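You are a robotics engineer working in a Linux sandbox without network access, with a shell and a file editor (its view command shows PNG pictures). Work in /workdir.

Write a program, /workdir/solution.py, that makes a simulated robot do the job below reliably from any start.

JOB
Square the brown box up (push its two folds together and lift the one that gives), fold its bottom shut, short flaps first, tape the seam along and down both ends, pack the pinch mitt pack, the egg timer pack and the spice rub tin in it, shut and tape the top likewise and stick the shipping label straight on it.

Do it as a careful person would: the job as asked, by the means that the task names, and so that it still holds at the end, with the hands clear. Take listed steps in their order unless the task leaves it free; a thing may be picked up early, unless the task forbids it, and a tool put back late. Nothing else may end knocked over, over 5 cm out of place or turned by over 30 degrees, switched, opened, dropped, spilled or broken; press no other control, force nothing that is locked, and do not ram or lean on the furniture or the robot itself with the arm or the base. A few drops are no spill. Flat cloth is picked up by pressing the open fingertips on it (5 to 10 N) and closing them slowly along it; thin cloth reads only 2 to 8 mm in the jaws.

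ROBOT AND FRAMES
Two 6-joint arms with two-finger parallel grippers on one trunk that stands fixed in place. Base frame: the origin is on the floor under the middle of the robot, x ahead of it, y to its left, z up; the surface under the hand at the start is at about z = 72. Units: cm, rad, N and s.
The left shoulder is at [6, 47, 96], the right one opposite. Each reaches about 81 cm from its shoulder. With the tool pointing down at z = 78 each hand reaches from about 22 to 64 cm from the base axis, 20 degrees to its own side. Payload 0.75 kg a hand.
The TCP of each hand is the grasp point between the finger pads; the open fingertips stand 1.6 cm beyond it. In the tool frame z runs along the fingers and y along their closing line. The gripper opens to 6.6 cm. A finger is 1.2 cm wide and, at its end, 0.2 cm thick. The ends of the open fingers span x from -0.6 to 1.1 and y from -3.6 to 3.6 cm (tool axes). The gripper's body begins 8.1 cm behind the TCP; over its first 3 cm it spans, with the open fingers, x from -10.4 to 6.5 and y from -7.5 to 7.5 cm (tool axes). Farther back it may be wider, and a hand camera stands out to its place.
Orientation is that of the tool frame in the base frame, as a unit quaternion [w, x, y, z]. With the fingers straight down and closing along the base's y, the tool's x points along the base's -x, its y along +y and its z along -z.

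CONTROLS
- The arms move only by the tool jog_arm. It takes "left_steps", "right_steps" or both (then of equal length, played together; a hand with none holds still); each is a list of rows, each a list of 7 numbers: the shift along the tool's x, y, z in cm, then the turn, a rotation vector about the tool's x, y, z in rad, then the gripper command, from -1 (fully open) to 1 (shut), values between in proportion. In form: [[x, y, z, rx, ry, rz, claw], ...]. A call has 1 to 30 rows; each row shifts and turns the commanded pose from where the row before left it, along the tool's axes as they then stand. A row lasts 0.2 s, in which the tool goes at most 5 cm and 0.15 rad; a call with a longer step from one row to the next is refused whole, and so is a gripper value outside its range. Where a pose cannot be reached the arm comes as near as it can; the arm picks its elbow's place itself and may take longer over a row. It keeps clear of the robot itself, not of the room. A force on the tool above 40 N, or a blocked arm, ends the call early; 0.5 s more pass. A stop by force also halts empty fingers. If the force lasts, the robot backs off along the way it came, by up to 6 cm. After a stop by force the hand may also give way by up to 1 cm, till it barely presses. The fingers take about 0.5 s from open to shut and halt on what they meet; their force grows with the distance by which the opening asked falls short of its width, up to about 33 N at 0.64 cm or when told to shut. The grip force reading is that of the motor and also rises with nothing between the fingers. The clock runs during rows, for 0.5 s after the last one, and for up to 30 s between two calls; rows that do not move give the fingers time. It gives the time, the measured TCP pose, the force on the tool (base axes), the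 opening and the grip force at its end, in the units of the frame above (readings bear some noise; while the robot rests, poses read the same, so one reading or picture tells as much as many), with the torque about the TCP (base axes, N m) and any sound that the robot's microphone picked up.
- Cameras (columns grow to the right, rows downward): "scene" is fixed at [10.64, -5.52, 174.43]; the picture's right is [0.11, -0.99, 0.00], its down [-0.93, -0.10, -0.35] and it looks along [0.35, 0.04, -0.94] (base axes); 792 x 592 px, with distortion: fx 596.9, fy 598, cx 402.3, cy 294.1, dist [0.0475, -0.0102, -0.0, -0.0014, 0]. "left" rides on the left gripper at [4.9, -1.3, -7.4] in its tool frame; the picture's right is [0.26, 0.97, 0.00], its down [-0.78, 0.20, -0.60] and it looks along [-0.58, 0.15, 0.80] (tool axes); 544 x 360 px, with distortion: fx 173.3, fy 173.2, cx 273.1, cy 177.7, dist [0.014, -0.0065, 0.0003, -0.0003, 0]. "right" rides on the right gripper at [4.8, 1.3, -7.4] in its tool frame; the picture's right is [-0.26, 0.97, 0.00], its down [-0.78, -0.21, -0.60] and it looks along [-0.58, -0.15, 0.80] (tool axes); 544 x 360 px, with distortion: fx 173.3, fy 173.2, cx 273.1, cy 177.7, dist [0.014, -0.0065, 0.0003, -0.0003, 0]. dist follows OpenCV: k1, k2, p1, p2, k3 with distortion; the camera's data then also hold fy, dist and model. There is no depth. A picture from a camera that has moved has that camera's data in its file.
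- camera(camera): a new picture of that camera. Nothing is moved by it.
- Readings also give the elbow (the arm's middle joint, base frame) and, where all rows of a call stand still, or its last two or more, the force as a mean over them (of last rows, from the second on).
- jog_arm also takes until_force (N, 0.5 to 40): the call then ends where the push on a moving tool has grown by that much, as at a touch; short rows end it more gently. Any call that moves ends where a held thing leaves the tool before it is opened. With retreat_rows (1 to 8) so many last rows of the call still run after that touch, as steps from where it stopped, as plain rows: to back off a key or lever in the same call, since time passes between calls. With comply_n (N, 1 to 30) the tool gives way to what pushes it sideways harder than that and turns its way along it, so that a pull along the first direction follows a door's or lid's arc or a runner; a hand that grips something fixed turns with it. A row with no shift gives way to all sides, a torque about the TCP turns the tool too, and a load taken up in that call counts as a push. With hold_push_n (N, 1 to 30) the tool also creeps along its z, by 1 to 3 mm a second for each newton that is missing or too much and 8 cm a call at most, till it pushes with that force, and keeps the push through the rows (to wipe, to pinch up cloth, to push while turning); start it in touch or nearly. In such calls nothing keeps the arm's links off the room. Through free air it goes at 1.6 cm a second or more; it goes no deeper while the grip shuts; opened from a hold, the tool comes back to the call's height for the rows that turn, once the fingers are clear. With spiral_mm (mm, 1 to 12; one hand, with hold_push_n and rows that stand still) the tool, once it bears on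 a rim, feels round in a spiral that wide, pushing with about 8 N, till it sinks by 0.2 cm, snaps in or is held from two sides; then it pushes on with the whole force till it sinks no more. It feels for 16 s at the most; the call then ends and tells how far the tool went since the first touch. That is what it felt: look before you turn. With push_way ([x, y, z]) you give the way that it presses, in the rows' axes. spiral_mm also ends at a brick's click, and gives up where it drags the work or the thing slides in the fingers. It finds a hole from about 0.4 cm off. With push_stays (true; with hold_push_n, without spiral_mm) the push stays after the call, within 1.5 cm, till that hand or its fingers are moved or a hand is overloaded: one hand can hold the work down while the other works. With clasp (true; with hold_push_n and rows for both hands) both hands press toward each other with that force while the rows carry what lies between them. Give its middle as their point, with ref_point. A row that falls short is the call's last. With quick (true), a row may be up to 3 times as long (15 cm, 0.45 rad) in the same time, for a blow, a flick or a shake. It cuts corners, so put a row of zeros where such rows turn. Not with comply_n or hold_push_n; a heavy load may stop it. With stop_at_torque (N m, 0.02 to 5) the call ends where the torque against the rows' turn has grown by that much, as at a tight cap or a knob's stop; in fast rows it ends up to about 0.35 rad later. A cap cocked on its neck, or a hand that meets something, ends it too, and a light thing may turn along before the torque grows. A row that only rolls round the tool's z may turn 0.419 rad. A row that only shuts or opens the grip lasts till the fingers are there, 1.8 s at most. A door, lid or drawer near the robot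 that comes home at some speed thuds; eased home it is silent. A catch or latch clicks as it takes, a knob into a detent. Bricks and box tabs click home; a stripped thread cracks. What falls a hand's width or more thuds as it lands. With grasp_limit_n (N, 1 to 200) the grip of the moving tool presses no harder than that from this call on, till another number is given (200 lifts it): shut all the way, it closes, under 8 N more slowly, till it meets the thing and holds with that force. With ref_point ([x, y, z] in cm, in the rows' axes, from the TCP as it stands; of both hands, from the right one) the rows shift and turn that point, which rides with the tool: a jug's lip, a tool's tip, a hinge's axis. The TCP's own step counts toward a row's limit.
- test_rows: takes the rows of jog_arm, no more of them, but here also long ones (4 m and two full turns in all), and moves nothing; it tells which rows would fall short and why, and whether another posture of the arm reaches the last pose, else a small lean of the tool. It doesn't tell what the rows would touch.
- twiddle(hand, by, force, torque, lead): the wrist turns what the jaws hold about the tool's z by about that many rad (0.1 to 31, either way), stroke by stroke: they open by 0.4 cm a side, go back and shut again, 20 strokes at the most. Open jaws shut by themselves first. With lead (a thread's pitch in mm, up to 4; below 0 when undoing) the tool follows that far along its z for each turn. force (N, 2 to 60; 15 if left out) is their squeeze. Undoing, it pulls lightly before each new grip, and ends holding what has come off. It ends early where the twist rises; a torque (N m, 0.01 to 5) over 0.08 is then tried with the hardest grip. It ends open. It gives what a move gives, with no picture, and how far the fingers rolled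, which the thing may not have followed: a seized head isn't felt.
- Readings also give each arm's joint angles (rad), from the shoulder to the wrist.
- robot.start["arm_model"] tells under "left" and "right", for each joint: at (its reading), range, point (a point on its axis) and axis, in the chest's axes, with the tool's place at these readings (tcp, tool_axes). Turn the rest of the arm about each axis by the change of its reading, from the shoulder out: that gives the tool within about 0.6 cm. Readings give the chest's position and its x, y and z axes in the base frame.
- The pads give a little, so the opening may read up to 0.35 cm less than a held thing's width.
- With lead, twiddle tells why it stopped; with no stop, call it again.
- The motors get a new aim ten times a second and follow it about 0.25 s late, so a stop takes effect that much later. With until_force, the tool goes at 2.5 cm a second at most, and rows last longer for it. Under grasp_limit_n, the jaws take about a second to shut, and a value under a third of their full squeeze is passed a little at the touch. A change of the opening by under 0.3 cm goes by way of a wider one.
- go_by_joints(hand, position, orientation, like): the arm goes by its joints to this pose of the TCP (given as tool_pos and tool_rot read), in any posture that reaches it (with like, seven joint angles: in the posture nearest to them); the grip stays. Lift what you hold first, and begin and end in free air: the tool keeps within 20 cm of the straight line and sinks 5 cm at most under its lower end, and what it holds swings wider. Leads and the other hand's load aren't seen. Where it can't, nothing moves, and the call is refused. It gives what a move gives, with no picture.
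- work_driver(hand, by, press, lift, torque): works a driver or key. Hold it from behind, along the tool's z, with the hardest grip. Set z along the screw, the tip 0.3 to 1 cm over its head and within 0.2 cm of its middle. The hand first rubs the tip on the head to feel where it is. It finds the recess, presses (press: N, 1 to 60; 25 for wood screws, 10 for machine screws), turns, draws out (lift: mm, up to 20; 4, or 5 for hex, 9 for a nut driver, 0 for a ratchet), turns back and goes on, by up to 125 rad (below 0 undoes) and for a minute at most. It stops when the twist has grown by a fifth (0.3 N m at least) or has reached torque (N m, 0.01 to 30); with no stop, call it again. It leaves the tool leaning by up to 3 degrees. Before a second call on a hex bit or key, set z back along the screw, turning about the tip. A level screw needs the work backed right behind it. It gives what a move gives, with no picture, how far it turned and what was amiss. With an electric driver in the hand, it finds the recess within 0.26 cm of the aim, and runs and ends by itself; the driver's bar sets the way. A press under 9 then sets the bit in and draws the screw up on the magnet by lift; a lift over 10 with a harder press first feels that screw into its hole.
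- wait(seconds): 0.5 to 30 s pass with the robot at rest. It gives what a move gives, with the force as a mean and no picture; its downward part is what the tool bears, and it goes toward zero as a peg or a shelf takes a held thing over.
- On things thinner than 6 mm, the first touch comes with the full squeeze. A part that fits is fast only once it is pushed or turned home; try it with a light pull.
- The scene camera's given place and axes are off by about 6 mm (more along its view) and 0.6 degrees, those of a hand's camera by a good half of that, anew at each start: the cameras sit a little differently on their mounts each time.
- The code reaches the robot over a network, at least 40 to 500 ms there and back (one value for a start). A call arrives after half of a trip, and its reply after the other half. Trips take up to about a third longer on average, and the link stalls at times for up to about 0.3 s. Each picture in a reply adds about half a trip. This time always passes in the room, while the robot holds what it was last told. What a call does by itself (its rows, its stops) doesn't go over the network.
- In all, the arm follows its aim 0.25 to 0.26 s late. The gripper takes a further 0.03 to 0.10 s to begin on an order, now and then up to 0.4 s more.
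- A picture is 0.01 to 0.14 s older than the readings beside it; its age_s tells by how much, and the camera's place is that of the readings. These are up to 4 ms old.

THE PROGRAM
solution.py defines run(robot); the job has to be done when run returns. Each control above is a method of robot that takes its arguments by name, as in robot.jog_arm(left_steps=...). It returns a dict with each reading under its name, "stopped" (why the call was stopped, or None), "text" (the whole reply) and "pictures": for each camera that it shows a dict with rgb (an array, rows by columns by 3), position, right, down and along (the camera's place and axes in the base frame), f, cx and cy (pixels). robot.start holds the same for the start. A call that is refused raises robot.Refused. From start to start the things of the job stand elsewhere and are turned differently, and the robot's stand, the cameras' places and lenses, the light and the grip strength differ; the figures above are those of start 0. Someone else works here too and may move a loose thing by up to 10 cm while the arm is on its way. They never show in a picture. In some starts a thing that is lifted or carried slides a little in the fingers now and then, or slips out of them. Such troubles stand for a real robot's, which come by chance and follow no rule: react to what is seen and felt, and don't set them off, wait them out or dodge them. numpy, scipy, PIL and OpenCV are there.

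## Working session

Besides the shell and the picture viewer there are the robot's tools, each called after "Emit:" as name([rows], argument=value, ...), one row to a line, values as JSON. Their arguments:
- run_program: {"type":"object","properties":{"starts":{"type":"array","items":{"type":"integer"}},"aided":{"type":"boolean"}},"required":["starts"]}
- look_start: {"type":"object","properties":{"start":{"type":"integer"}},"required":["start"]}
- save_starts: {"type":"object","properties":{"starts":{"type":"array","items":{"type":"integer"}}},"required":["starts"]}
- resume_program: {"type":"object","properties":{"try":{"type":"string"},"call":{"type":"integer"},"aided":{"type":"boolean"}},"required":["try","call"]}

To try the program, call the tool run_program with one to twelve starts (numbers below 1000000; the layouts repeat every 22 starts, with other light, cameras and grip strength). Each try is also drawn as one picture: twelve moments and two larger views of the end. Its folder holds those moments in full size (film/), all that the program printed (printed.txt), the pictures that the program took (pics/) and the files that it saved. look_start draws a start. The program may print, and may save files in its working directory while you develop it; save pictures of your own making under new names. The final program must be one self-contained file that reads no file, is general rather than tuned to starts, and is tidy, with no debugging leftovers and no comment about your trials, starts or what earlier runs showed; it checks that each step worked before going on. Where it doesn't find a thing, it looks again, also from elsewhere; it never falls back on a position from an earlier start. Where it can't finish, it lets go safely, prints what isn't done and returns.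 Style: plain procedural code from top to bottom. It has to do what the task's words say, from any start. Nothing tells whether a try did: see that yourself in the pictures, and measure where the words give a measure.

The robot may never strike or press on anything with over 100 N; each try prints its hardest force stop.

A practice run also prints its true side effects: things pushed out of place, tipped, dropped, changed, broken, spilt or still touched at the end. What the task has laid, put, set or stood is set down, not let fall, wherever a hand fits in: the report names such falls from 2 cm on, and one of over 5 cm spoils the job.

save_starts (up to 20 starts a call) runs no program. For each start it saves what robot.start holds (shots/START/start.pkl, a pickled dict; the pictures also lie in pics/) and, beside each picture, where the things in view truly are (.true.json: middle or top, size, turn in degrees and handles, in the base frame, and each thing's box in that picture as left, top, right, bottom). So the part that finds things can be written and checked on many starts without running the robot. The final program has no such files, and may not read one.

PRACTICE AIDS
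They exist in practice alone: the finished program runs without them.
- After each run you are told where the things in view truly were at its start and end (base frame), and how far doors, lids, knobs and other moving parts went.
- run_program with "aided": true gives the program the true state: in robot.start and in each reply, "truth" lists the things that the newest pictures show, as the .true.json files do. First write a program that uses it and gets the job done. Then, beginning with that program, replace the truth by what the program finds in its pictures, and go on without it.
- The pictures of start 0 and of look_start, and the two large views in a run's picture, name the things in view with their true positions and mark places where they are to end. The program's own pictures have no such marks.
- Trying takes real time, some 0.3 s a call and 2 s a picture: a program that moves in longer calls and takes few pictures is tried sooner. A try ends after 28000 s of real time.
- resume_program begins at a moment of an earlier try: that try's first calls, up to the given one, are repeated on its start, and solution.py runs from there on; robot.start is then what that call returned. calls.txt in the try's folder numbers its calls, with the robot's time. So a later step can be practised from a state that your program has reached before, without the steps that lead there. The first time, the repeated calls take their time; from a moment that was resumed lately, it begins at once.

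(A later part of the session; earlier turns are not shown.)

Emit:
run_program(starts=[3], aided=true)

```text
start 3: the program ran to its end; ended at 112 s after 55 calls; force stops 0; side effects: none; picture: runs/008_start3/film.png
truly, at the start (base frame, cm): brown box middle [39.9, -10.8, 72.2], turned -73.0 degrees; pinch mitt pack middle [47.4, 15.0, 74.4], turned 37.0 degrees; brown box inside top [35.6, -12.2, 80.3], turned -73.0 degrees; egg timer pack middle [41.5, 21.8, 74.2], turned 41.0 degrees; spice rub tin middle [35.5, 28.8, 74.4], turned 41.0 degrees; shipping label middle [66.6, 18.4, 79.5], turned -83.0 degrees; brown box left bottom flap middle [30.3, -9.6, 72.8], turned to 0.0 degrees (shut 90.0, open 0.0); prize tray middle [41.5, 21.8, 72.4], turned 41.0 degrees; brown box left wall middle [38.7, -7.0, 72.8], turned to 2.0 degrees (shut 90.0, open 0.0); brown box front bottom flap middle [31.2, -13.6, 72.2], turned to 0.0 degrees (shut 90.0, open 0.0); brown box left top flap middle [47.0, -4.4, 72.8], turned to 0.0 degrees (shut 90.0, open 0.0); brown box front top flap middle [48.6, -8.1, 72.2], turned to 0.0 degrees (shut 90.0, open 0.0); brown box back bottom flap middle [35.9, -28.8, 73.1], turned to 0.0 degrees (shut 90.0, open 0.0); brown box back wall middle [44.7, -26.1, 73.1], turned to 178.0 degrees (shut 90.0, open 0.0); brown box back top flap middle [53.4, -23.4, 73.1], turned to 0.0 degrees (shut 90.0, open 0.0); brown box right bottom flap middle [37.5, -32.5, 72.5], turned to -0.0 degrees (shut 90.0, open 0.0)
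truly, at the end (base frame, cm): brown box middle [39.8, -10.8, 72.2], turned -73.0 degrees; pinch mitt pack middle [47.4, 15.0, 74.4], turned 37.0 degrees; brown box inside top [35.6, -12.1, 80.3], turned -73.0 degrees; egg timer pack middle [41.5, 21.8, 74.2], turned 41.0 degrees; spice rub tin middle [35.5, 28.8, 74.4], turned 41.0 degrees; shipping label middle [66.6, 18.4, 79.5], turned -83.0 degrees; brown box left wall middle [38.6, -6.9, 72.8], turned to 2.0 degrees (shut 90.0, open 0.0); brown box left bottom flap middle [30.3, -9.6, 72.8], turned to 0.0 degrees (shut 90.0, open 0.0); brown box left top flap middle [47.0, -4.3, 72.8], turned to 0.0 degrees (shut 90.0, open 0.0); brown box front bottom flap middle [31.1, -13.5, 72.2], turned to 0.0 degrees (shut 90.0, open 0.0); brown box front top flap middle [48.6, -8.0, 72.2], turned to 0.0 degrees (shut 90.0, open 0.0); prize tray middle [41.5, 21.8, 72.4], turned 41.0 degrees; brown box right wall middle [45.8, -29.9, 72.5], turned to 2.0 degrees (shut 90.0, open 0.0); brown box back wall middle [44.6, -26.0, 73.1], turned to 178.0 degrees (shut 90.0, open 0.0); brown box right bottom flap middle [37.5, -32.5, 72.5], turned to -0.0 degrees (shut 90.0, open 0.0); brown box right top flap middle [54.2, -27.2, 72.5], turned to -0.0 degrees (shut 90.0, open 0.0)
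truly, parts that move: brown box left bottom flap turns from 90 (shut) to 0 (open) degrees: 0 at the start, 0 to 0 on the way, 0 at the end; brown box left wall turns from 90 (shut) to 0 (open) degrees: 2 at the start, 2 to 2 on the way, 2 at the end; brown box front bottom flap turns from 90 (shut) to 0 (open) degrees: 0 at the start, 0 to 0 on the way, 0 at the end; brown box left top flap turns from 90 (shut) to 0 (open) degrees: 0 at the start, 0 to 0 on the way, 0 at the end; brown box front top flap turns from 90 (shut) to 0 (open) degrees: 0 at the start, 0 to 0 on the way, 0 at the end; brown box back bottom flap turns from 90 (shut) to 0 (open) degrees: 0 at the start, 0 to 0 on the way, 0 at the end; brown box back wall turns from 90 (shut) to 0 (open) degrees: 178 at the start, 178 to 178 on the way, 178 at the end; brown box back top flap turns from 90 (shut) to 0 (open) degrees: 0 at the start, 0 to 0 on the way, 0 at the end
CP survey 26
```

```bash
cd /workdir; cat $(ls -d runs/* | tail -1)/log.txt | cut -c1-220; tail -2 $(ls -d runs/* | tail -1)/calls.txt
```

```text
13 [ 39.88 -10.5  -72.62] [39.9, -10.8, 72.2] -73.0
left [ 0.18 -0.21  0.92 -2.99  0.45 -0.67] [-0.03 -0.69 -0.05] [-0.58 -0.12  0.  ] [-0.44 -0.08  0.25]
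right [-0.31  0.04  0.22  2.09 -1.16  4.42] [-0.05 -0.01  0.12] [ 0.52 -0.18 -0.72] [ 0.02 -0.22 -0.12]
CHECKPOINT survey 26
low [30] l tip [35.88  2.94 74.02] lag [0.1  0.29 0.22] F [-6.  9.  5.] gap 3.01 0.0
low [30] r tip [ 48.62 -38.55  73.88] lag [-0.36  0.18  0.03] F [-11.  -1.   5.] gap 3.0 0.1
   call 31 ["stopped in row 7 (left hand): the force on the tool changed by as much as was asked; the commanded pose now lies on the row's line, as far along as the tool got"]
True
touch [31] l tip [35.82  3.   72.19] lag [0. 0. 0.] F [-6.  6.  3.] gap 2.95 0.0
   call 32 ["stopped in row 5 (right hand): the force on the tool changed by as much as was asked; the commanded pose now lies on the row's line, as far along as the tool got"]
True
touch [32] r tip [ 48.58 -38.46  73.07] lag [0. 0. 0.] F [-2.  1. -4.] gap 3.0 0.1
hover [35] l tip [35.51  2.81 72.23] lag [ 0.05  0.22 -0.54] F [ 2. -2. -4.] gap 2.97 0.1
hover [35] r tip [ 48.63 -38.53  73.11] lag [-0.33  0.42 -0.52] F [10.  3. -7.] gap 2.98 0.0
near [36] l tip [36.17  1.22 72.98] lag [0.2  0.18 0.2 ] F [-7.  9.  4.] gap 2.97 0.1
near [36] r tip [ 48.6  -38.27  73.24] lag [-0.07 -0.28 -0.39] F [15.  1. -7.] gap 3.0 0.0
# near [37] t78 bbf:0 bw:178 fbf:0 ftf:0 lbf:0 ltf:0 lw:2 rbf:-0 rw:2 | ([39.9, -10.8, 72.2], -73.0, 0)
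push [38] l tip [36.18  1.19 72.98] lag [0.21 0.15 0.2 ] F [-6.  9.  3.] gap 2.97 0.0
push [38] r tip [ 48.33 -37.47  73.17] lag [-0.09 -0.24 -0.46] F [14. -1. -7.] gap 3.0 0.0
# push [41] t80 bbf:0 btf:0 bw:178 fbf:0 lbf:0 ltf:0 lw:2 rbf:-0 rtf:-0 rw:2 | ([39.9, -10.8, 72.2], -73.0, 0)
arc15 [42] l tip [36.17  1.13 72.99] lag [0.2  0.09 0.21] F [-4.  7.  3.] gap 2.97 0.0
arc15 [42] r tip [ 48.01 -36.28  75.95] lag [ 0.13 -0.23 -0.41] F [13.  1. -8.] gap 3.0 0.0
# arc15 [43] t84 bbf:0 btf:0 bw:178 lbf:0 ltf:0 lw:2 rbf:-0 rtf:-0 rw:2 | ([39.8, -10.8, 72.2], -73.0, 0)
arc40 [44] l tip [36.17  1.1  72.98] lag [0.2  0.06 0.2 ] F [-4.  6.  3.] gap 2.97 0.0
arc40 [44] r tip [ 46.82 -33.5   81.7 ] lag [-0.13 -0.36 -0.53] F [ 6.  0. -7.] gap 3.0 0.1
# arc40 [45] t87 bbf:0 bw:178 fbf:0 ftf:0 lbf:0 ltf:0 lw:2 rbf:-0 rtf:-0 rw:2 | ([39.8, -10.8, 72.2], -73.0, 0)
arc70 [46] l tip [36.16  1.08 72.96] lag [0.19 0.04 0.18] F [-2.  5.  3.] gap 2.97 0.2
arc70 [46] r tip [ 44.73 -27.34  86.  ] lag [-0.28 -0.39 -0.78] F [ 4.  1. -6.] gap 3.0 0.1
# arc70 [47] t91 bbf:0 btf:0 bw:178 fbf:0 ftf:0 lbf:0 ltf:0 lw:2 rbf:-0 rw:2 | ([39.8, -10.8, 72.2], -73.0, 0)
arc95 [48] l tip [36.17  1.07 72.93] lag [0.21 0.03 0.15] F [-2.  3.  2.] gap 2.97 0.1
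arc95 [48] r tip [ 42.89 -21.06  87.47] lag [-0.17 -0.36 -0.17] F [-6. -4. -0.] gap 3.0 0.1
# arc95 [49] t95 bbf:0 btf:0 bw:178 fbf:0 ftf:0 lbf:0 ltf:0 lw:2 rbf:-0 rw:2 | ([39.8, -10.8, 72.2], -73.0, 0)
# back5 [51] t97 bbf:0 btf:0 bw:178 fbf:0 ftf:0 lbf:0 ltf:0 lw:2 rtf:-0 rw:2 | ([39.8, -10.8, 72.2], -73.0, 0)
# back [53] t101 bw:178 fbf:0 ftf:0 lbf:0 ltf:0 lw:2 rbf:-0 rtf:-0 rw:2 | ([39.8, -10.8, 72.2], -73.0, 0)
# wait [55] t101 bw:178 fbf:0 ftf:0 lbf:0 ltf:0 lw:2 rbf:-0 rtf:-0 rw:2 | ([39.8, -10.8, 72.2], -73.0, 0)
54 111.9 s wait
55 112.2 s camera
```

```bash
cd /workdir && ls -la src dev && wc -l src/*.py
```

```text
dev:
total 664
drwxr-xr-x  2 agent agent   4096 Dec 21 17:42 .
drwxr-xr-x 10 agent agent   4096 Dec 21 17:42 ..
-rw-r--r--  1 agent agent   3340 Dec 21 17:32 base0.py
-rw-r--r--  1 agent agent   2468 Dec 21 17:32 base1.py
-rw-r--r--  1 agent agent 577255 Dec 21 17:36 cal.pkl
-rw-r--r--  1 agent agent   1397 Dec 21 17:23 e1.py
-rw-r--r--  1 agent agent   1326 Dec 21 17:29 e2.py
-rw-r--r--  1 agent agent   1598 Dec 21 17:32 e3.py
-rw-r--r--  1 agent agent   1722 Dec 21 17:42 e4.py
-rw-r--r--  1 agent agent   2410 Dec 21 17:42 harness.py
-rw-r--r--  1 agent agent   1674 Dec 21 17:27 kin.py
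-rw-r--r--  1 agent agent    588 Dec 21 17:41 load.py
-rwxr-xr-x  1 agent agent    255 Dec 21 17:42 mk.sh
-rw-r--r--  1 agent agent    931 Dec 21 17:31 mont.py
-rw-r--r--  1 agent agent    652 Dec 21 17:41 t10.py
-rw-r--r--  1 agent agent    387 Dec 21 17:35 t2.py
-rw-r--r--  1 agent agent   2628 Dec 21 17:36 t3.py
-rw-r--r--  1 agent agent   1981 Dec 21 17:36 t4.py
-rw-r--r--  1 agent agent    693 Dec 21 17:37 t5.py
-rw-r--r--  1 agent agent   1450 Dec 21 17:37 t6.py
-rw-r--r--  1 agent agent    689 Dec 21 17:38 t7.py
-rw-r--r--  1 agent agent   1597 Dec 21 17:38 t8.py
-rw-r--r--  1 agent agent   1152 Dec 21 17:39 t9.py
-rw-r--r--  1 agent agent   1201 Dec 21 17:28 t_kin.py
-rw-r--r--  1 agent agent    879 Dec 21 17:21 tab.py
-rw-r--r--  1 agent agent   1157 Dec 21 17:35 vis0.py

src:
total 52
drwxr-xr-x  2 agent agent 4096 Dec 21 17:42 .
drwxr-xr-x 10 agent agent 4096 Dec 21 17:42 ..
-rw-r--r--  1 agent agent 4399 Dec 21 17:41 10_geo.py
-rw-r--r--  1 agent agent 5985 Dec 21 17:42 20_move.py
-rw-r--r--  1 agent agent 4954 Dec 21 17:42 25_plan.py
-rw-r--r--  1 agent agent 7737 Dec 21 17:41 30_see.py
-rw-r--r--  1 agent agent 4461 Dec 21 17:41 40_flat.py
-rw-r--r--  1 agent agent 1496 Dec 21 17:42 45_survey.py
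  151 src/10_geo.py
  150 src/20_move.py
  110 src/25_plan.py
  158 src/30_see.py
   88 src/40_flat.py
   33 src/45_survey.py
  690 total
```

```bash
cd /workdir && cat src/10_geo.py src/20_move.py
```

```text
import cv2
import numpy as np
from scipy.optimize import least_squares
from scipy.spatial.transform import Rotation

HANDS = ('left', 'right')
TABLE = 72.0
UP = np.array([0.0, 0.0, 1.0])
S = {}  # the robot, its last readings, where each hand is aimed, and what has been measured


class Trouble(Exception):
    """A step that could not be done."""


# ---------------------------------------------------------------- geometry

def V(*values):
    return np.array(values, float)


def unit(v):
    v = np.asarray(v, float)
    return v / np.linalg.norm(v)


def cosd(degrees):
    return np.cos(np.radians(degrees))


def sind(degrees):
    return np.sin(np.radians(degrees))


def wrap(angle):
    return (angle + np.pi) % (2 * np.pi) - np.pi


def rot(vector):
    return cv2.Rodrigues(np.asarray(vector, float))[0]


def rotvec(R):
    return Rotation.from_matrix(R).as_rotvec()


def turn(axis, degrees):
    return rot(unit(axis) * np.radians(degrees))


def rz(a):
    c, s = np.cos(a), np.sin(a)
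    return np.array([[c, -s, 0], [s, c, 0], [0, 0, 1]])


def ry(a):
    c, s = np.cos(a), np.sin(a)
    return np.array([[c, 0, s], [0, 1, 0], [-s, 0, c]])


def frame(z, y):
    """Tool axes with the fingers along z, closing as nearly as can be along y."""
    z = unit(z)
    y = unit(y - z * np.dot(y, z))
    return np.column_stack([np.cross(y, z), y, z])


def leaning(toward, degrees):
    """The direction straight down, tilted toward a level direction."""
    return -UP * cosd(degrees) + unit(toward) * sind(degrees)


def at_tip(point, R, y=0.0):
    """The tool pose that puts the fingertips (or the one at this tool y) at a point."""
    return point - R @ V(0.25, y, 1.6), R


def shifted(tool, by):
    return tool[0] + by, tool[1]


# ---------------------------------------------------------------- arm kinematics

SIDE = {'left': -1.0, 'right': 1.0}
UPPER, FORE, HAND, CRANK = 30.59, 30.0, 19.97, 0.1974
Q_LOW = V(-3.0, -1.75, 0.15, -3.0, -1.78, -3.0)
Q_HIGH = V(3.0, 1.18, 3.0, 3.0, 2.14, 3.0)


def shoulder(hand):
    return V(6, -47 * SIDE[hand], 96)


def arm_points(hand, q):
    """Elbow, wrist, TCP and tool axes at these joint angles."""
    s = SIDE[hand]
    waist = rz(s * q[0])
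    elbow = shoulder(hand) + waist @ ry(q[1] + CRANK)[:, 2] * UPPER
    forearm = waist @ ry(q[1] + q[2])
    wrist = elbow + forearm[:, 2] * FORE
    R = forearm @ rz(s * q[3]) @ ry(q[4]) @ rz(s * q[5])
    return elbow, wrist, wrist + R[:, 2] * HAND, R


def forward(hand, q):
    return arm_points(hand, q)[2:]


def postures(hand, p, R):
    """Both elbow-up sets of joint angles for a tool pose; none if it is out of reach."""
    s = SIDE[hand]
    w = p - R[:, 2] * HAND - shoulder(hand)
    d = np.linalg.norm(w)
    if not 5 < d < UPPER + FORE - 0.02:
        return []
    heading, lean = np.arctan2(w[1], w[0]), np.arctan2(np.hypot(w[0], w[1]), w[2])
    a = np.arccos((UPPER ** 2 + d * d - FORE ** 2) / (2 * UPPER * d))
    b = np.arccos((FORE ** 2 + d * d - UPPER ** 2) / (2 * FORE * d))
    M = (rz(heading) @ ry(lean + b)).T @ R
    bend = np.arccos(np.clip(M[2, 2], -1, 1))
    u, v = np.arctan2(M[1, 2], M[0, 2]), np.arctan2(M[2, 1], -M[2, 0])
    return [V(s * heading, lean - a - CRANK, a + b + CRANK, s * wrap(u + flip), sign * bend, s * wrap(v + flip))
            for flip, sign in ((0, 1), (np.pi, -1))]


def nearest_posture(hand, p, R, near):
    found = [near + wrap(q - near) for q in postures(hand, p, R)]
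    return min(found, key=lambda q: np.abs(q - near).sum()) if found else None


def allowed(q, margin=0.0):
    return q is not None and bool((q > Q_LOW + margin).all() and (q < Q_HIGH - margin).all())


def true_pose(hand, q, error=None):
    """Where the tool really is at these joint readings. The error: joint offsets, shift, turn, camera mount."""
    error = S['error'][hand] if error is None else error
    p, R = forward(hand, q + error[:6])
    return p + error[6:9], rot(error[9:12]) @ R


def joints_for(hand, tool, near=None):
    """The joint readings that really put the tool at a pose: those next to near, or else all allowed ones."""
    error = S['error'][hand]
    p, R = tool[0] - error[6:9], rot(-error[9:12]) @ tool[1]
    if near is None:
        return [q - error[:6] for q in postures(hand, p, R) if allowed(q - error[:6])]
    q = nearest_posture(hand, p, R, near + error[:6])
    return None if q is None else q - error[:6]


# ---------------------------------------------------------------- motion

def begin(robot):
    S.update(robot=robot, reading=robot.start, grip={}, aim={}, held={},
             error={hand: np.zeros(18) for hand in HANDS},
             room={'table': [block((60, 0, TABLE - 10), (200, 300, 20))], 'bench': [block((0, 0, 73), (39, 130, 21))],
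                   'leaflet': [block((76, -20, 85), (30, 70, 28))]})
    for hand in HANDS:
        S['aim'][hand] = joints(hand)
        S['grip'][hand] = 6.6


def read_pose(hand):
    w, x, y, z = S['reading'][hand + '_tool_rot']
    return V(*S['reading'][hand + '_tool_pos']), Rotation.from_quat([x, y, z, w]).as_matrix()


def joints(hand):
    """The measured joint angles, refined by the finer reading of the tool's pose."""
    q = np.delete(S['reading'][hand + '_joint angles'], 2)
    fine = nearest_posture(hand, *read_pose(hand), q)
    return fine if fine is not None and np.abs(fine - q).max() < 0.03 else q


def pose(hand):
    return true_pose(hand, joints(hand))


def aim(hand):
    return true_pose(hand, S['aim'][hand])


def tip(hand, y=0.0):
    p, R = pose(hand)
    return p + R @ V(0.25, y, 1.6)


def gap(hand):
    return S['reading'][hand + '_finger_gap']


def force(hand):
    return V(*S['reading'].get(hand + '_mean force', S['reading'][hand + '_ft_force']))


def between(a, b, share):
    return a[0] + (b[0] - a[0]) * share, a[1] @ rot(rotvec(a[1].T @ b[1]) * share)


def follow(hand, tools, q):
    """Joint angles along a run of tool poses, or None where the arm cannot keep to it."""
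    path = []
    for tool in tools:
        new = joints_for(hand, tool, q)
        if not allowed(new) or np.abs(new - q).max() > 0.9:
            return None
        path.append(new)
        q = new
    return path


def straight(start, ways, step, twist):
    """Rows along straight lines through each hand's waypoints; the hands pass their waypoints together."""
    rows, last = {hand: [] for hand in ways}, dict(start)
    for i in range(max(len(way) for way in ways.values())):
        goal = {hand: way[min(i, len(way) - 1)] for hand, way in ways.items()}
        n = max(max(np.linalg.norm(goal[h][0] - last[h][0]) / step,
                    np.linalg.norm(rotvec(last[h][1].T @ goal[h][1])) / twist) for h in ways)
        n = max(1, int(np.ceil(n - 1e-6)))
        for hand in ways:
            rows[hand] += [between(last[hand], goal[hand], k / n) for k in range(1, n + 1)]
        last = goal
    return rows


def play(paths, rest=1, **options):
    """Runs joint paths as rows of jog_arm. Returns why it stopped early, or None."""
    count = max(len(path) for path in paths.values()) + rest
    paths = {hand: list(path) + [path[-1]] * (count - len(path)) for hand, path in paths.items()}
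    size = int(np.ceil(count / np.ceil(count / 30)))
    for first in range(0, count, size):
        rows = {}
        for hand, path in paths.items():
            p0, R0 = forward(hand, S['aim'][hand])
            claw = float(np.clip(1 - S['grip'][hand] / 3.3, -1, 1))
            rows[hand + '_steps'] = []
            for q in path[first:first + size]:
                p, R = forward(hand, q)
                rows[hand + '_steps'].append([*map(float, R0.T @ (p - p0)), *map(float, rotvec(R0.T @ R)), claw])
                p0, R0, S['aim'][hand] = p, R, q
        S['reading'] = reading = S['robot'].jog_arm(**rows, **options)
        stopped = reading['stopped']
        for hand in paths:
            p, R = forward(hand, S['aim'][hand])
            same = nearest_posture(hand, p, R, joints(hand))
            if stopped or same is None or np.linalg.norm(p - read_pose(hand)[0]) > 4.5:
                S['aim'][hand], stopped = joints(hand), stopped or 'fell short'
            else:
                S['aim'][hand] = same
        if stopped:
            return stopped
    return None


def move(left=None, right=None, step=3.0, twist=0.12, grips=None, rest=1, **options):
    """Moves one hand or both along straight lines to a tool pose, or through a list of them."""
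    S['grip'].update(grips or {})
    ways = {hand: way if isinstance(way, list) else [way]
            for hand, way in (('left', left), ('right', right)) if way is not None}
    for hand in grips or {}:
        ways.setdefault(hand, [aim(hand)])
    rows = straight({hand: aim(hand) for hand in ways}, ways, step, twist)
    paths = {hand: follow(hand, rows[hand], S['aim'][hand]) for hand in ways}
    for hand in ways:
        if paths[hand] is None:
            raise Trouble('the %s hand cannot follow its way' % hand)
    return play(paths, rest, **options)


def set_grip(hand, opening, rest=3, **options):
    S['grip'][hand] = opening
    return play({hand: [S['aim'][hand]]}, rest, **options)


def joint_line(hand, start, goal):
    """Evenly spaced joint angles from start to goal, no row longer than jog_arm takes."""
    fine = [forward(hand, start + (goal - start) * k / 12) for k in range(13)]
    need = max(max(np.linalg.norm(b[0] - a[0]) / 4.2, np.linalg.norm(rotvec(a[1].T @ b[1])) / 0.135)
               for a, b in zip(fine, fine[1:]))
    n = int(max(12 * need, np.abs(goal - start).max() / 0.2)) + 1
    return [start + (goal - start) * k / n for k in range(1, n + 1)]


def settle(goals, within=0.25, tries=3):
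    """Takes up the lag of the soft joints until each hand is at its goal."""
    for _ in range(tries):
        ways = {}
        for hand, (p, R) in goals.items():
            now, held = pose(hand), aim(hand)
            if np.linalg.norm(p - now[0]) > within or np.linalg.norm(rotvec(R @ now[1].T)) > 0.03:
                ways[hand] = (held[0] + np.clip(p - now[0], -2.5, 2.5), R @ now[1].T @ held[1])
        if not ways or move(**ways, step=1.5):
            return


def touch(hand, by, newtons=6.0, step=0.4):
    """Shifts a hand slowly until it meets something. Tells whether it did."""
    return move(**{hand: shifted(aim(hand), by)}, step=step, until_force=newtons) is not None
```

```bash
cd /workdir && cat src/25_plan.py src/30_see.py
```

```text
# ---------------------------------------------------------------- keeping clear of things

def hand_points(hand, opening):
    """Points on the outside of the gripper, in tool axes."""
    half = opening / 2
    one_side = [(-0.4, half, 1.6), (0.9, half, 1.6), (-1.3, half + 1.1, -2), (2.0, half + 1.1, -2),
                (-2.3, half + 2.2, -5.5), (3.3, half + 2.2, -5.5), (-2.3, half, -5.5), (3.3, half, -5.5),
                (-2, 7.5, -8.1), (2, 7.5, -8.1), (-2, 7.5, -11), (2, 7.5, -11), (-2, 3.7, -8.1), (2, 3.7, -8.1),
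                (4.5, 3, -10.5), (-10.4, 2.2, -11.8), (-8.5, 2.2, -10), (-6, 2.2, -12), (-7.5, 2.2, -15.5),
                (3, 3, -15), (-3, 3, -15), (3, 3.5, -21), (-3, 3.5, -21)]
    lens = [(x, SIDE[hand] * y, z) for x, y, z in ((6.5, 1.3, -8), (5, 1.3, -6.9), (5.5, 2.6, -8), (5.5, 0, -8))]
    return np.vstack([one_side, V(*one_side) * V(1, -1, 1), lens])


def arm_cloud(hand, q, opening=None):
    """Points on the gripper, on what it holds and under the forearm."""
    elbow, wrist = arm_points(hand, q)[:2]
    p, R = true_pose(hand, q)
    points = hand_points(hand, S['grip'][hand] if opening is None else opening)
    points = np.vstack([points, S['held'].get(hand, np.zeros((0, 3)))])
    return np.vstack([points @ R.T + p, [elbow + (wrist - elbow) * t - 3.5 * UP for t in (0.3, 0.55, 0.8)]])


def block(middle, size, R=np.eye(3)):
    return V(*middle), R, V(*size) / 2


def clearance(points, blocks):
    """The least distance of any point from any block; below zero where one is inside."""
    least = np.inf
    for middle, R, half in blocks:
        d = np.abs((points - middle) @ R) - half
        least = min(least, (np.linalg.norm(np.maximum(d, 0), axis=1) + np.minimum(d.max(1), 0)).min())
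    return least


def room(without=()):
    return [one for name, blocks in S['room'].items() if name not in without for one in blocks]


def other_arm(hand):
    """Blocks around the other hand and its forearm."""
    other = HANDS[hand == 'left']
    elbow, wrist, p, R = arm_points(other, S['aim'][other])
    blocks = [block(p + R @ V(0.3, 0, -3), (5, S['grip'][other] + 4, 9), R), block(p + R @ V(1.5, 0, -9.5), (9, 15, 4), R),
              block(p + R @ V(-3.5, 0, -13), (14, 6, 6), R), block(p + R @ V(0, 0, -19), (7, 7, 8), R),
              block((elbow + wrist) / 2, (7, 7, 30), frame(wrist - elbow, np.cross(UP, wrist - elbow)))]
    if other in S['held']:
        low, high = S['held'][other].min(0), S['held'][other].max(0)
        blocks.append(block(p + R @ (low + high) / 2, high - low, R))
    return blocks


def path_clearance(hand, path, blocks):
    return clearance(np.vstack([arm_cloud(hand, q) for q in path]), blocks)


def pointing(hand, p, target, roll=0.0):
    """Joint angles that put the tool at p, pointing at a target, with this angle of the last joint."""
    z = unit(target - p)
    for q in sorted(postures(hand, p, frame(z, V(0.3, 1, 0.1))), key=lambda q: abs(q[3])):
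        q[5] = roll
        if allowed(q, 0.1):
            return q
    return None


def raised(hand, q, by):
    p, R = true_pose(hand, q)
    back = unit((shoulder(hand) - p) * V(1, 1, 0))
    for draw in (0, 0.5, 1):
        up = joints_for(hand, (p + (UP + draw * back) * by, R), q)
        if allowed(up):
            return up
    return q


def travel(hand, goal, opening=None, without=(), margin=2.5):
    """Takes a hand through free air to a tool pose or to joint angles, by the joints and clear of things."""
    if opening is not None:
        S['grip'][hand] = opening
    start, blocks = S['aim'][hand], room(without) + other_arm(hand)
    goals = joints_for(hand, goal) if isinstance(goal, tuple) else [goal]
    if not goals:
        raise Trouble('a place is out of the %s hand\'s reach' % hand)
    end = min(goals, key=lambda q: np.abs(q - start).sum() + abs(q[3]))
    need = min(margin, path_clearance(hand, [start], blocks) - 0.3, path_clearance(hand, [end], blocks) - 0.3)
    routes = [[]] + [[raised(hand, start, by), raised(hand, end, by)] for by in (5, 10, 18)]
    for x, y, z in ((32, 22, 106), (30, 36, 108)):
        p = V(x, -y * SIDE[hand], z)
        via = pointing(hand, p, p - UP, (start[5] + end[5]) / 2)
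        routes += [[via], [raised(hand, start, 10), via, raised(hand, end, 10)]]
    best = (-np.inf, None)
    for route in routes:
        stops = [start] + route + [end]
        path = [q for a, b in zip(stops, stops[1:]) for q in joint_line(hand, a, b)]
        best = max(best, (path_clearance(hand, path, blocks), path), key=lambda entry: entry[0])
        if best[0] >= need:
            break
    if best[0] < min(need, 0.5) - 0.7:
        raise Trouble('the %s hand finds no free way' % hand)
    if play({hand: best[1]}) and play({hand: joint_line(hand, S['aim'][hand], end)}):
        raise Trouble('the %s hand was stopped on its way' % hand)


def park(hand):
    p = V(30, -34 * SIDE[hand], 104)
    travel(hand, pointing(hand, p, p - UP))


# ---------------------------------------------------------------- cameras

FINGER_PARTS = (((0.1, 0, 1.7), (1.5, 0.3, 1.7), (3.0, 0, -4.3), (2.9, 1.6, -4.3), (-1.4, 0, -5.5), (-0.5, 0, -6.6)),
                ((3.6, 0, -5.0), (3.3, 2.2, -4.5), (3.4, 2.4, -6.0), (3.0, 0, -6.7), (-0.5, 0, -6.7), (2.8, 2.0, -6.9)))


def project(cam, points):
    d = np.asarray(points, float) - cam['position']
    z = np.maximum(d @ cam['along'], 0.05)
    x, y = np.clip(d @ cam['right'] / z, -6, 6), np.clip(d @ cam['down'] / z, -6, 6)
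    k1, k2, p1, p2 = cam['dist'][:4]
    r2 = np.minimum(x * x + y * y, 3.8)
    radial = 1 + k1 * r2 + k2 * r2 * r2
    return np.stack([cam['cx'] + cam['f'] * (x * radial + 2 * p1 * x * y + p2 * (r2 + 2 * x * x)),
                     cam['cy'] + cam['fy'] * (y * radial + p1 * (r2 + 2 * y * y) + 2 * p2 * x * y)], -1)


def rays(cam, pixels):
    K = np.array([[cam['f'], 0, cam['cx']], [0, cam['fy'], cam['cy']], [0, 0, 1.0]])
    flat = cv2.undistortPoints(np.asarray(pixels, float).reshape(-1, 1, 2), K, V(*cam['dist'])).reshape(-1, 2)
    return flat[:, :1] * cam['right'] + flat[:, 1:] * cam['down'] + cam['along']


def on_plane(cam, pixels, point, normal=UP):
    d = rays(cam, pixels)
    return cam['position'] + d * ((point - cam['position']) @ normal / (d @ normal))[:, None]


def sample(image, pixels):
    pixels = np.asarray(pixels, np.float32)
    if pixels.ndim == 2:
        return sample(image, pixels[None])[0]
    return cv2.remap(image, pixels[..., 0], pixels[..., 1], cv2.INTER_LINEAR)


def nudged(cam, by):
    """The camera shifted by by[:3] and turned by by[3:] about its pivot (for a hand, the TCP)."""
    R = rot(by[3:6])
    return dict(cam, position=cam['pivot'] + by[:3] + R @ (cam['position'] - cam['pivot']),
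                right=R @ cam['right'], down=R @ cam['down'], along=R @ cam['along'])


def hand_error(hand, q, error):
    """The shift and turn from a hand camera's given pose to its real one."""
    (p0, R0), (p, R) = forward(hand, q), true_pose(hand, q, error)
    return np.r_[p + R @ error[12:15] - p0, rotvec(R @ rot(error[15:18]) @ R0.T)]


def prepared(name, picture):
    """A picture with its colour planes, what the fingers leave free of it, and its corrected camera."""
    cam = {key: picture[key] for key in ('rgb', 'position', 'right', 'down', 'along', 'f', 'fy', 'cx', 'cy', 'dist')}
    cam['soft'] = cv2.GaussianBlur(picture['rgb'].astype(np.float32), (0, 0), 0.7)
    cam['hsv'] = cv2.cvtColor(cam['soft'] / 255, cv2.COLOR_RGB2HSV)
    free = np.ones(cam['rgb'].shape[:2], np.uint8)
    if name == 'scene':
        cam['pivot'], correction = cam['position'], S.get('scene error', np.zeros(6))
    else:
        p, R = read_pose(name)
        for side in (-1, 1):
            for part in FINGER_PARTS:
                corners = (V(*part) + V(0, gap(name) / 2, 0)) * V(1, side, 1) @ R.T + p
                cv2.fillConvexPoly(free, cv2.convexHull(project(cam, corners).astype(np.int32)), 0)
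        cam.update(pivot=p, joints=joints(name))
        correction = hand_error(name, cam['joints'], S['error'][name])
    cam['free'] = cv2.erode(free, np.ones((7, 7), np.uint8), borderValue=0).astype(np.float32)
    return dict(nudged(cam, correction), name=name, given=cam, pivot=cam['pivot'] + correction[:3])


def look(name):
    return prepared(name, S['robot'].camera(camera=name)['pictures'][name])


def coloured(cam, hue, saturation, value):
    """The mask of pixels within these ranges; the hue's may pass through 0 degrees."""
    h, s, v = np.moveaxis(cam['hsv'], -1, 0)
    return (((h - hue[0]) % 360 <= (hue[1] - hue[0]) % 360) & (s >= saturation[0]) & (s <= saturation[1])
            & (v >= value[0]) & (v <= value[1])).astype(np.float32)


def card_mask(cam, darkest=0.35):
    return coloured(cam, (22, 50), (0.22, 0.62), (darkest, 1))


def uncovered(cam):
    """The mask of pixels that show no dark part of the robot."""
    dark = ((cam['hsv'][..., 1] < 0.25) & (cam['hsv'][..., 2] < 0.42)).astype(np.uint8)
    dark = cv2.dilate(cv2.morphologyEx(dark, cv2.MORPH_OPEN, np.ones((7, 7), np.uint8)), np.ones((5, 5), np.uint8))
    return cam['free'] * (1 - dark)


def edge_points(edges, spacing=0.6):
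    """Points along edges (start, end, outward direction), with each one's tangent and outward direction."""
    rows = []
    for a, b, outward in edges:
        a, b = V(*a), V(*b)
        n = max(2, int(np.linalg.norm(b - a) / spacing))
        rows += [(a + (b - a) * t, unit(b - a), V(*outward)) for t in (np.arange(n) + 0.5) / n]
    return np.array(rows).transpose(1, 0, 2)


def find_edges(cam, points, tangents, outward, reach, inside, free):
    """Beside each projected point, the nearest strong edge that has the right colour on its inner side."""
    centre = project(cam, points)
    along = project(cam, points + 0.1 * tangents) - centre
    normal = np.stack([along[:, 1], -along[:, 0]], 1) / (np.linalg.norm(along, axis=1)[:, None] + 1e-9)
    normal *= np.sign(((project(cam, points + 0.1 * outward) - centre) * normal).sum(1) + 1e-9)[:, None]
    offsets = np.linspace(-reach, reach, int(min(8 * reach, 80)) + 1)
    line = centre[:, None] + offsets[None, :, None] * normal[:, None]
    step = 0.7 * normal[:, None]
    strength = np.linalg.norm(sample(cam['soft'], line + step) - sample(cam['soft'], line - step), axis=2)
    score = np.minimum(strength, 54 + 0.1 * strength) * np.exp(-0.5 * (offsets / reach) ** 2)
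    score *= sample(inside, line - 2.5 * normal[:, None]) * sample(free, line)
    best = score.argmax(1)
    return line[np.arange(len(best)), best], normal, score.max(1) > 12, sample(free, centre) > 0.5


def fit_edges(cams, shape, start, spread, inside, reaches, slack=(0.25, 0.006)):
    """Fits a shape's numbers, and a small error of each camera, to the edges in the pictures.

    shape(numbers) gives edge points, tangents and outward directions, and a function that tells which of
    them a camera can see. Returns the numbers, the cameras' errors, the count and the share of the
    visible points that lie on an edge, and the information matrix.
    """
    n = len(start)
    x0 = np.r_[start, np.zeros(6 * len(cams))]
    weight = 1 / np.r_[spread, np.tile(np.repeat(slack, 3), len(cams))]
    masks, x = [(inside(cam), uncovered(cam)) for cam in cams], x0.copy()

    def posed(x):
        return [nudged(cam, x[n + 6 * i:n + 6 * i + 6]) for i, cam in enumerate(cams)]

    for reach in reaches:
        points, tangents, outward, seen_by = shape(x[:n])
        found, visible = [], 0
        for cam, mask in zip(posed(x), masks):
            target, normal, good, free = find_edges(cam, points, tangents, outward, reach, *mask)
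            seen = seen_by(cam) & ((points - cam['position']) @ cam['along'] > 2)
            found.append((good & seen, target[good & seen], normal[good & seen]))
            visible += (seen & free).sum()

        def misses(x):
            points = shape(x[:n])[0]
            return np.concatenate([((project(cam, points[use]) - target) * normal).sum(1)
                                   for cam, (use, target, normal) in zip(posed(x), found)])

        scale = max(0.5, reach / 4)
        miss = misses(x)
        J = np.column_stack([(misses(x + 1e-4 * e) - miss) / 1e-4 for e in np.eye(len(x))])
        dx = np.zeros(len(x))
        for _ in range(8):
            w = 1 / (1 + ((miss + J @ dx) / scale) ** 2) / (2 * scale) ** 2
            information = J.T @ (J * w[:, None]) + np.diag(weight ** 2)
            dx = -np.linalg.solve(information, J.T @ (w * miss) + weight ** 2 * (x - x0))
        x = x + dx
    hits = int((np.abs(misses(x)) < 1.0).sum())
    return x[:n], x[n:].reshape(-1, 6), hits, hits / max(visible, 1), information
```

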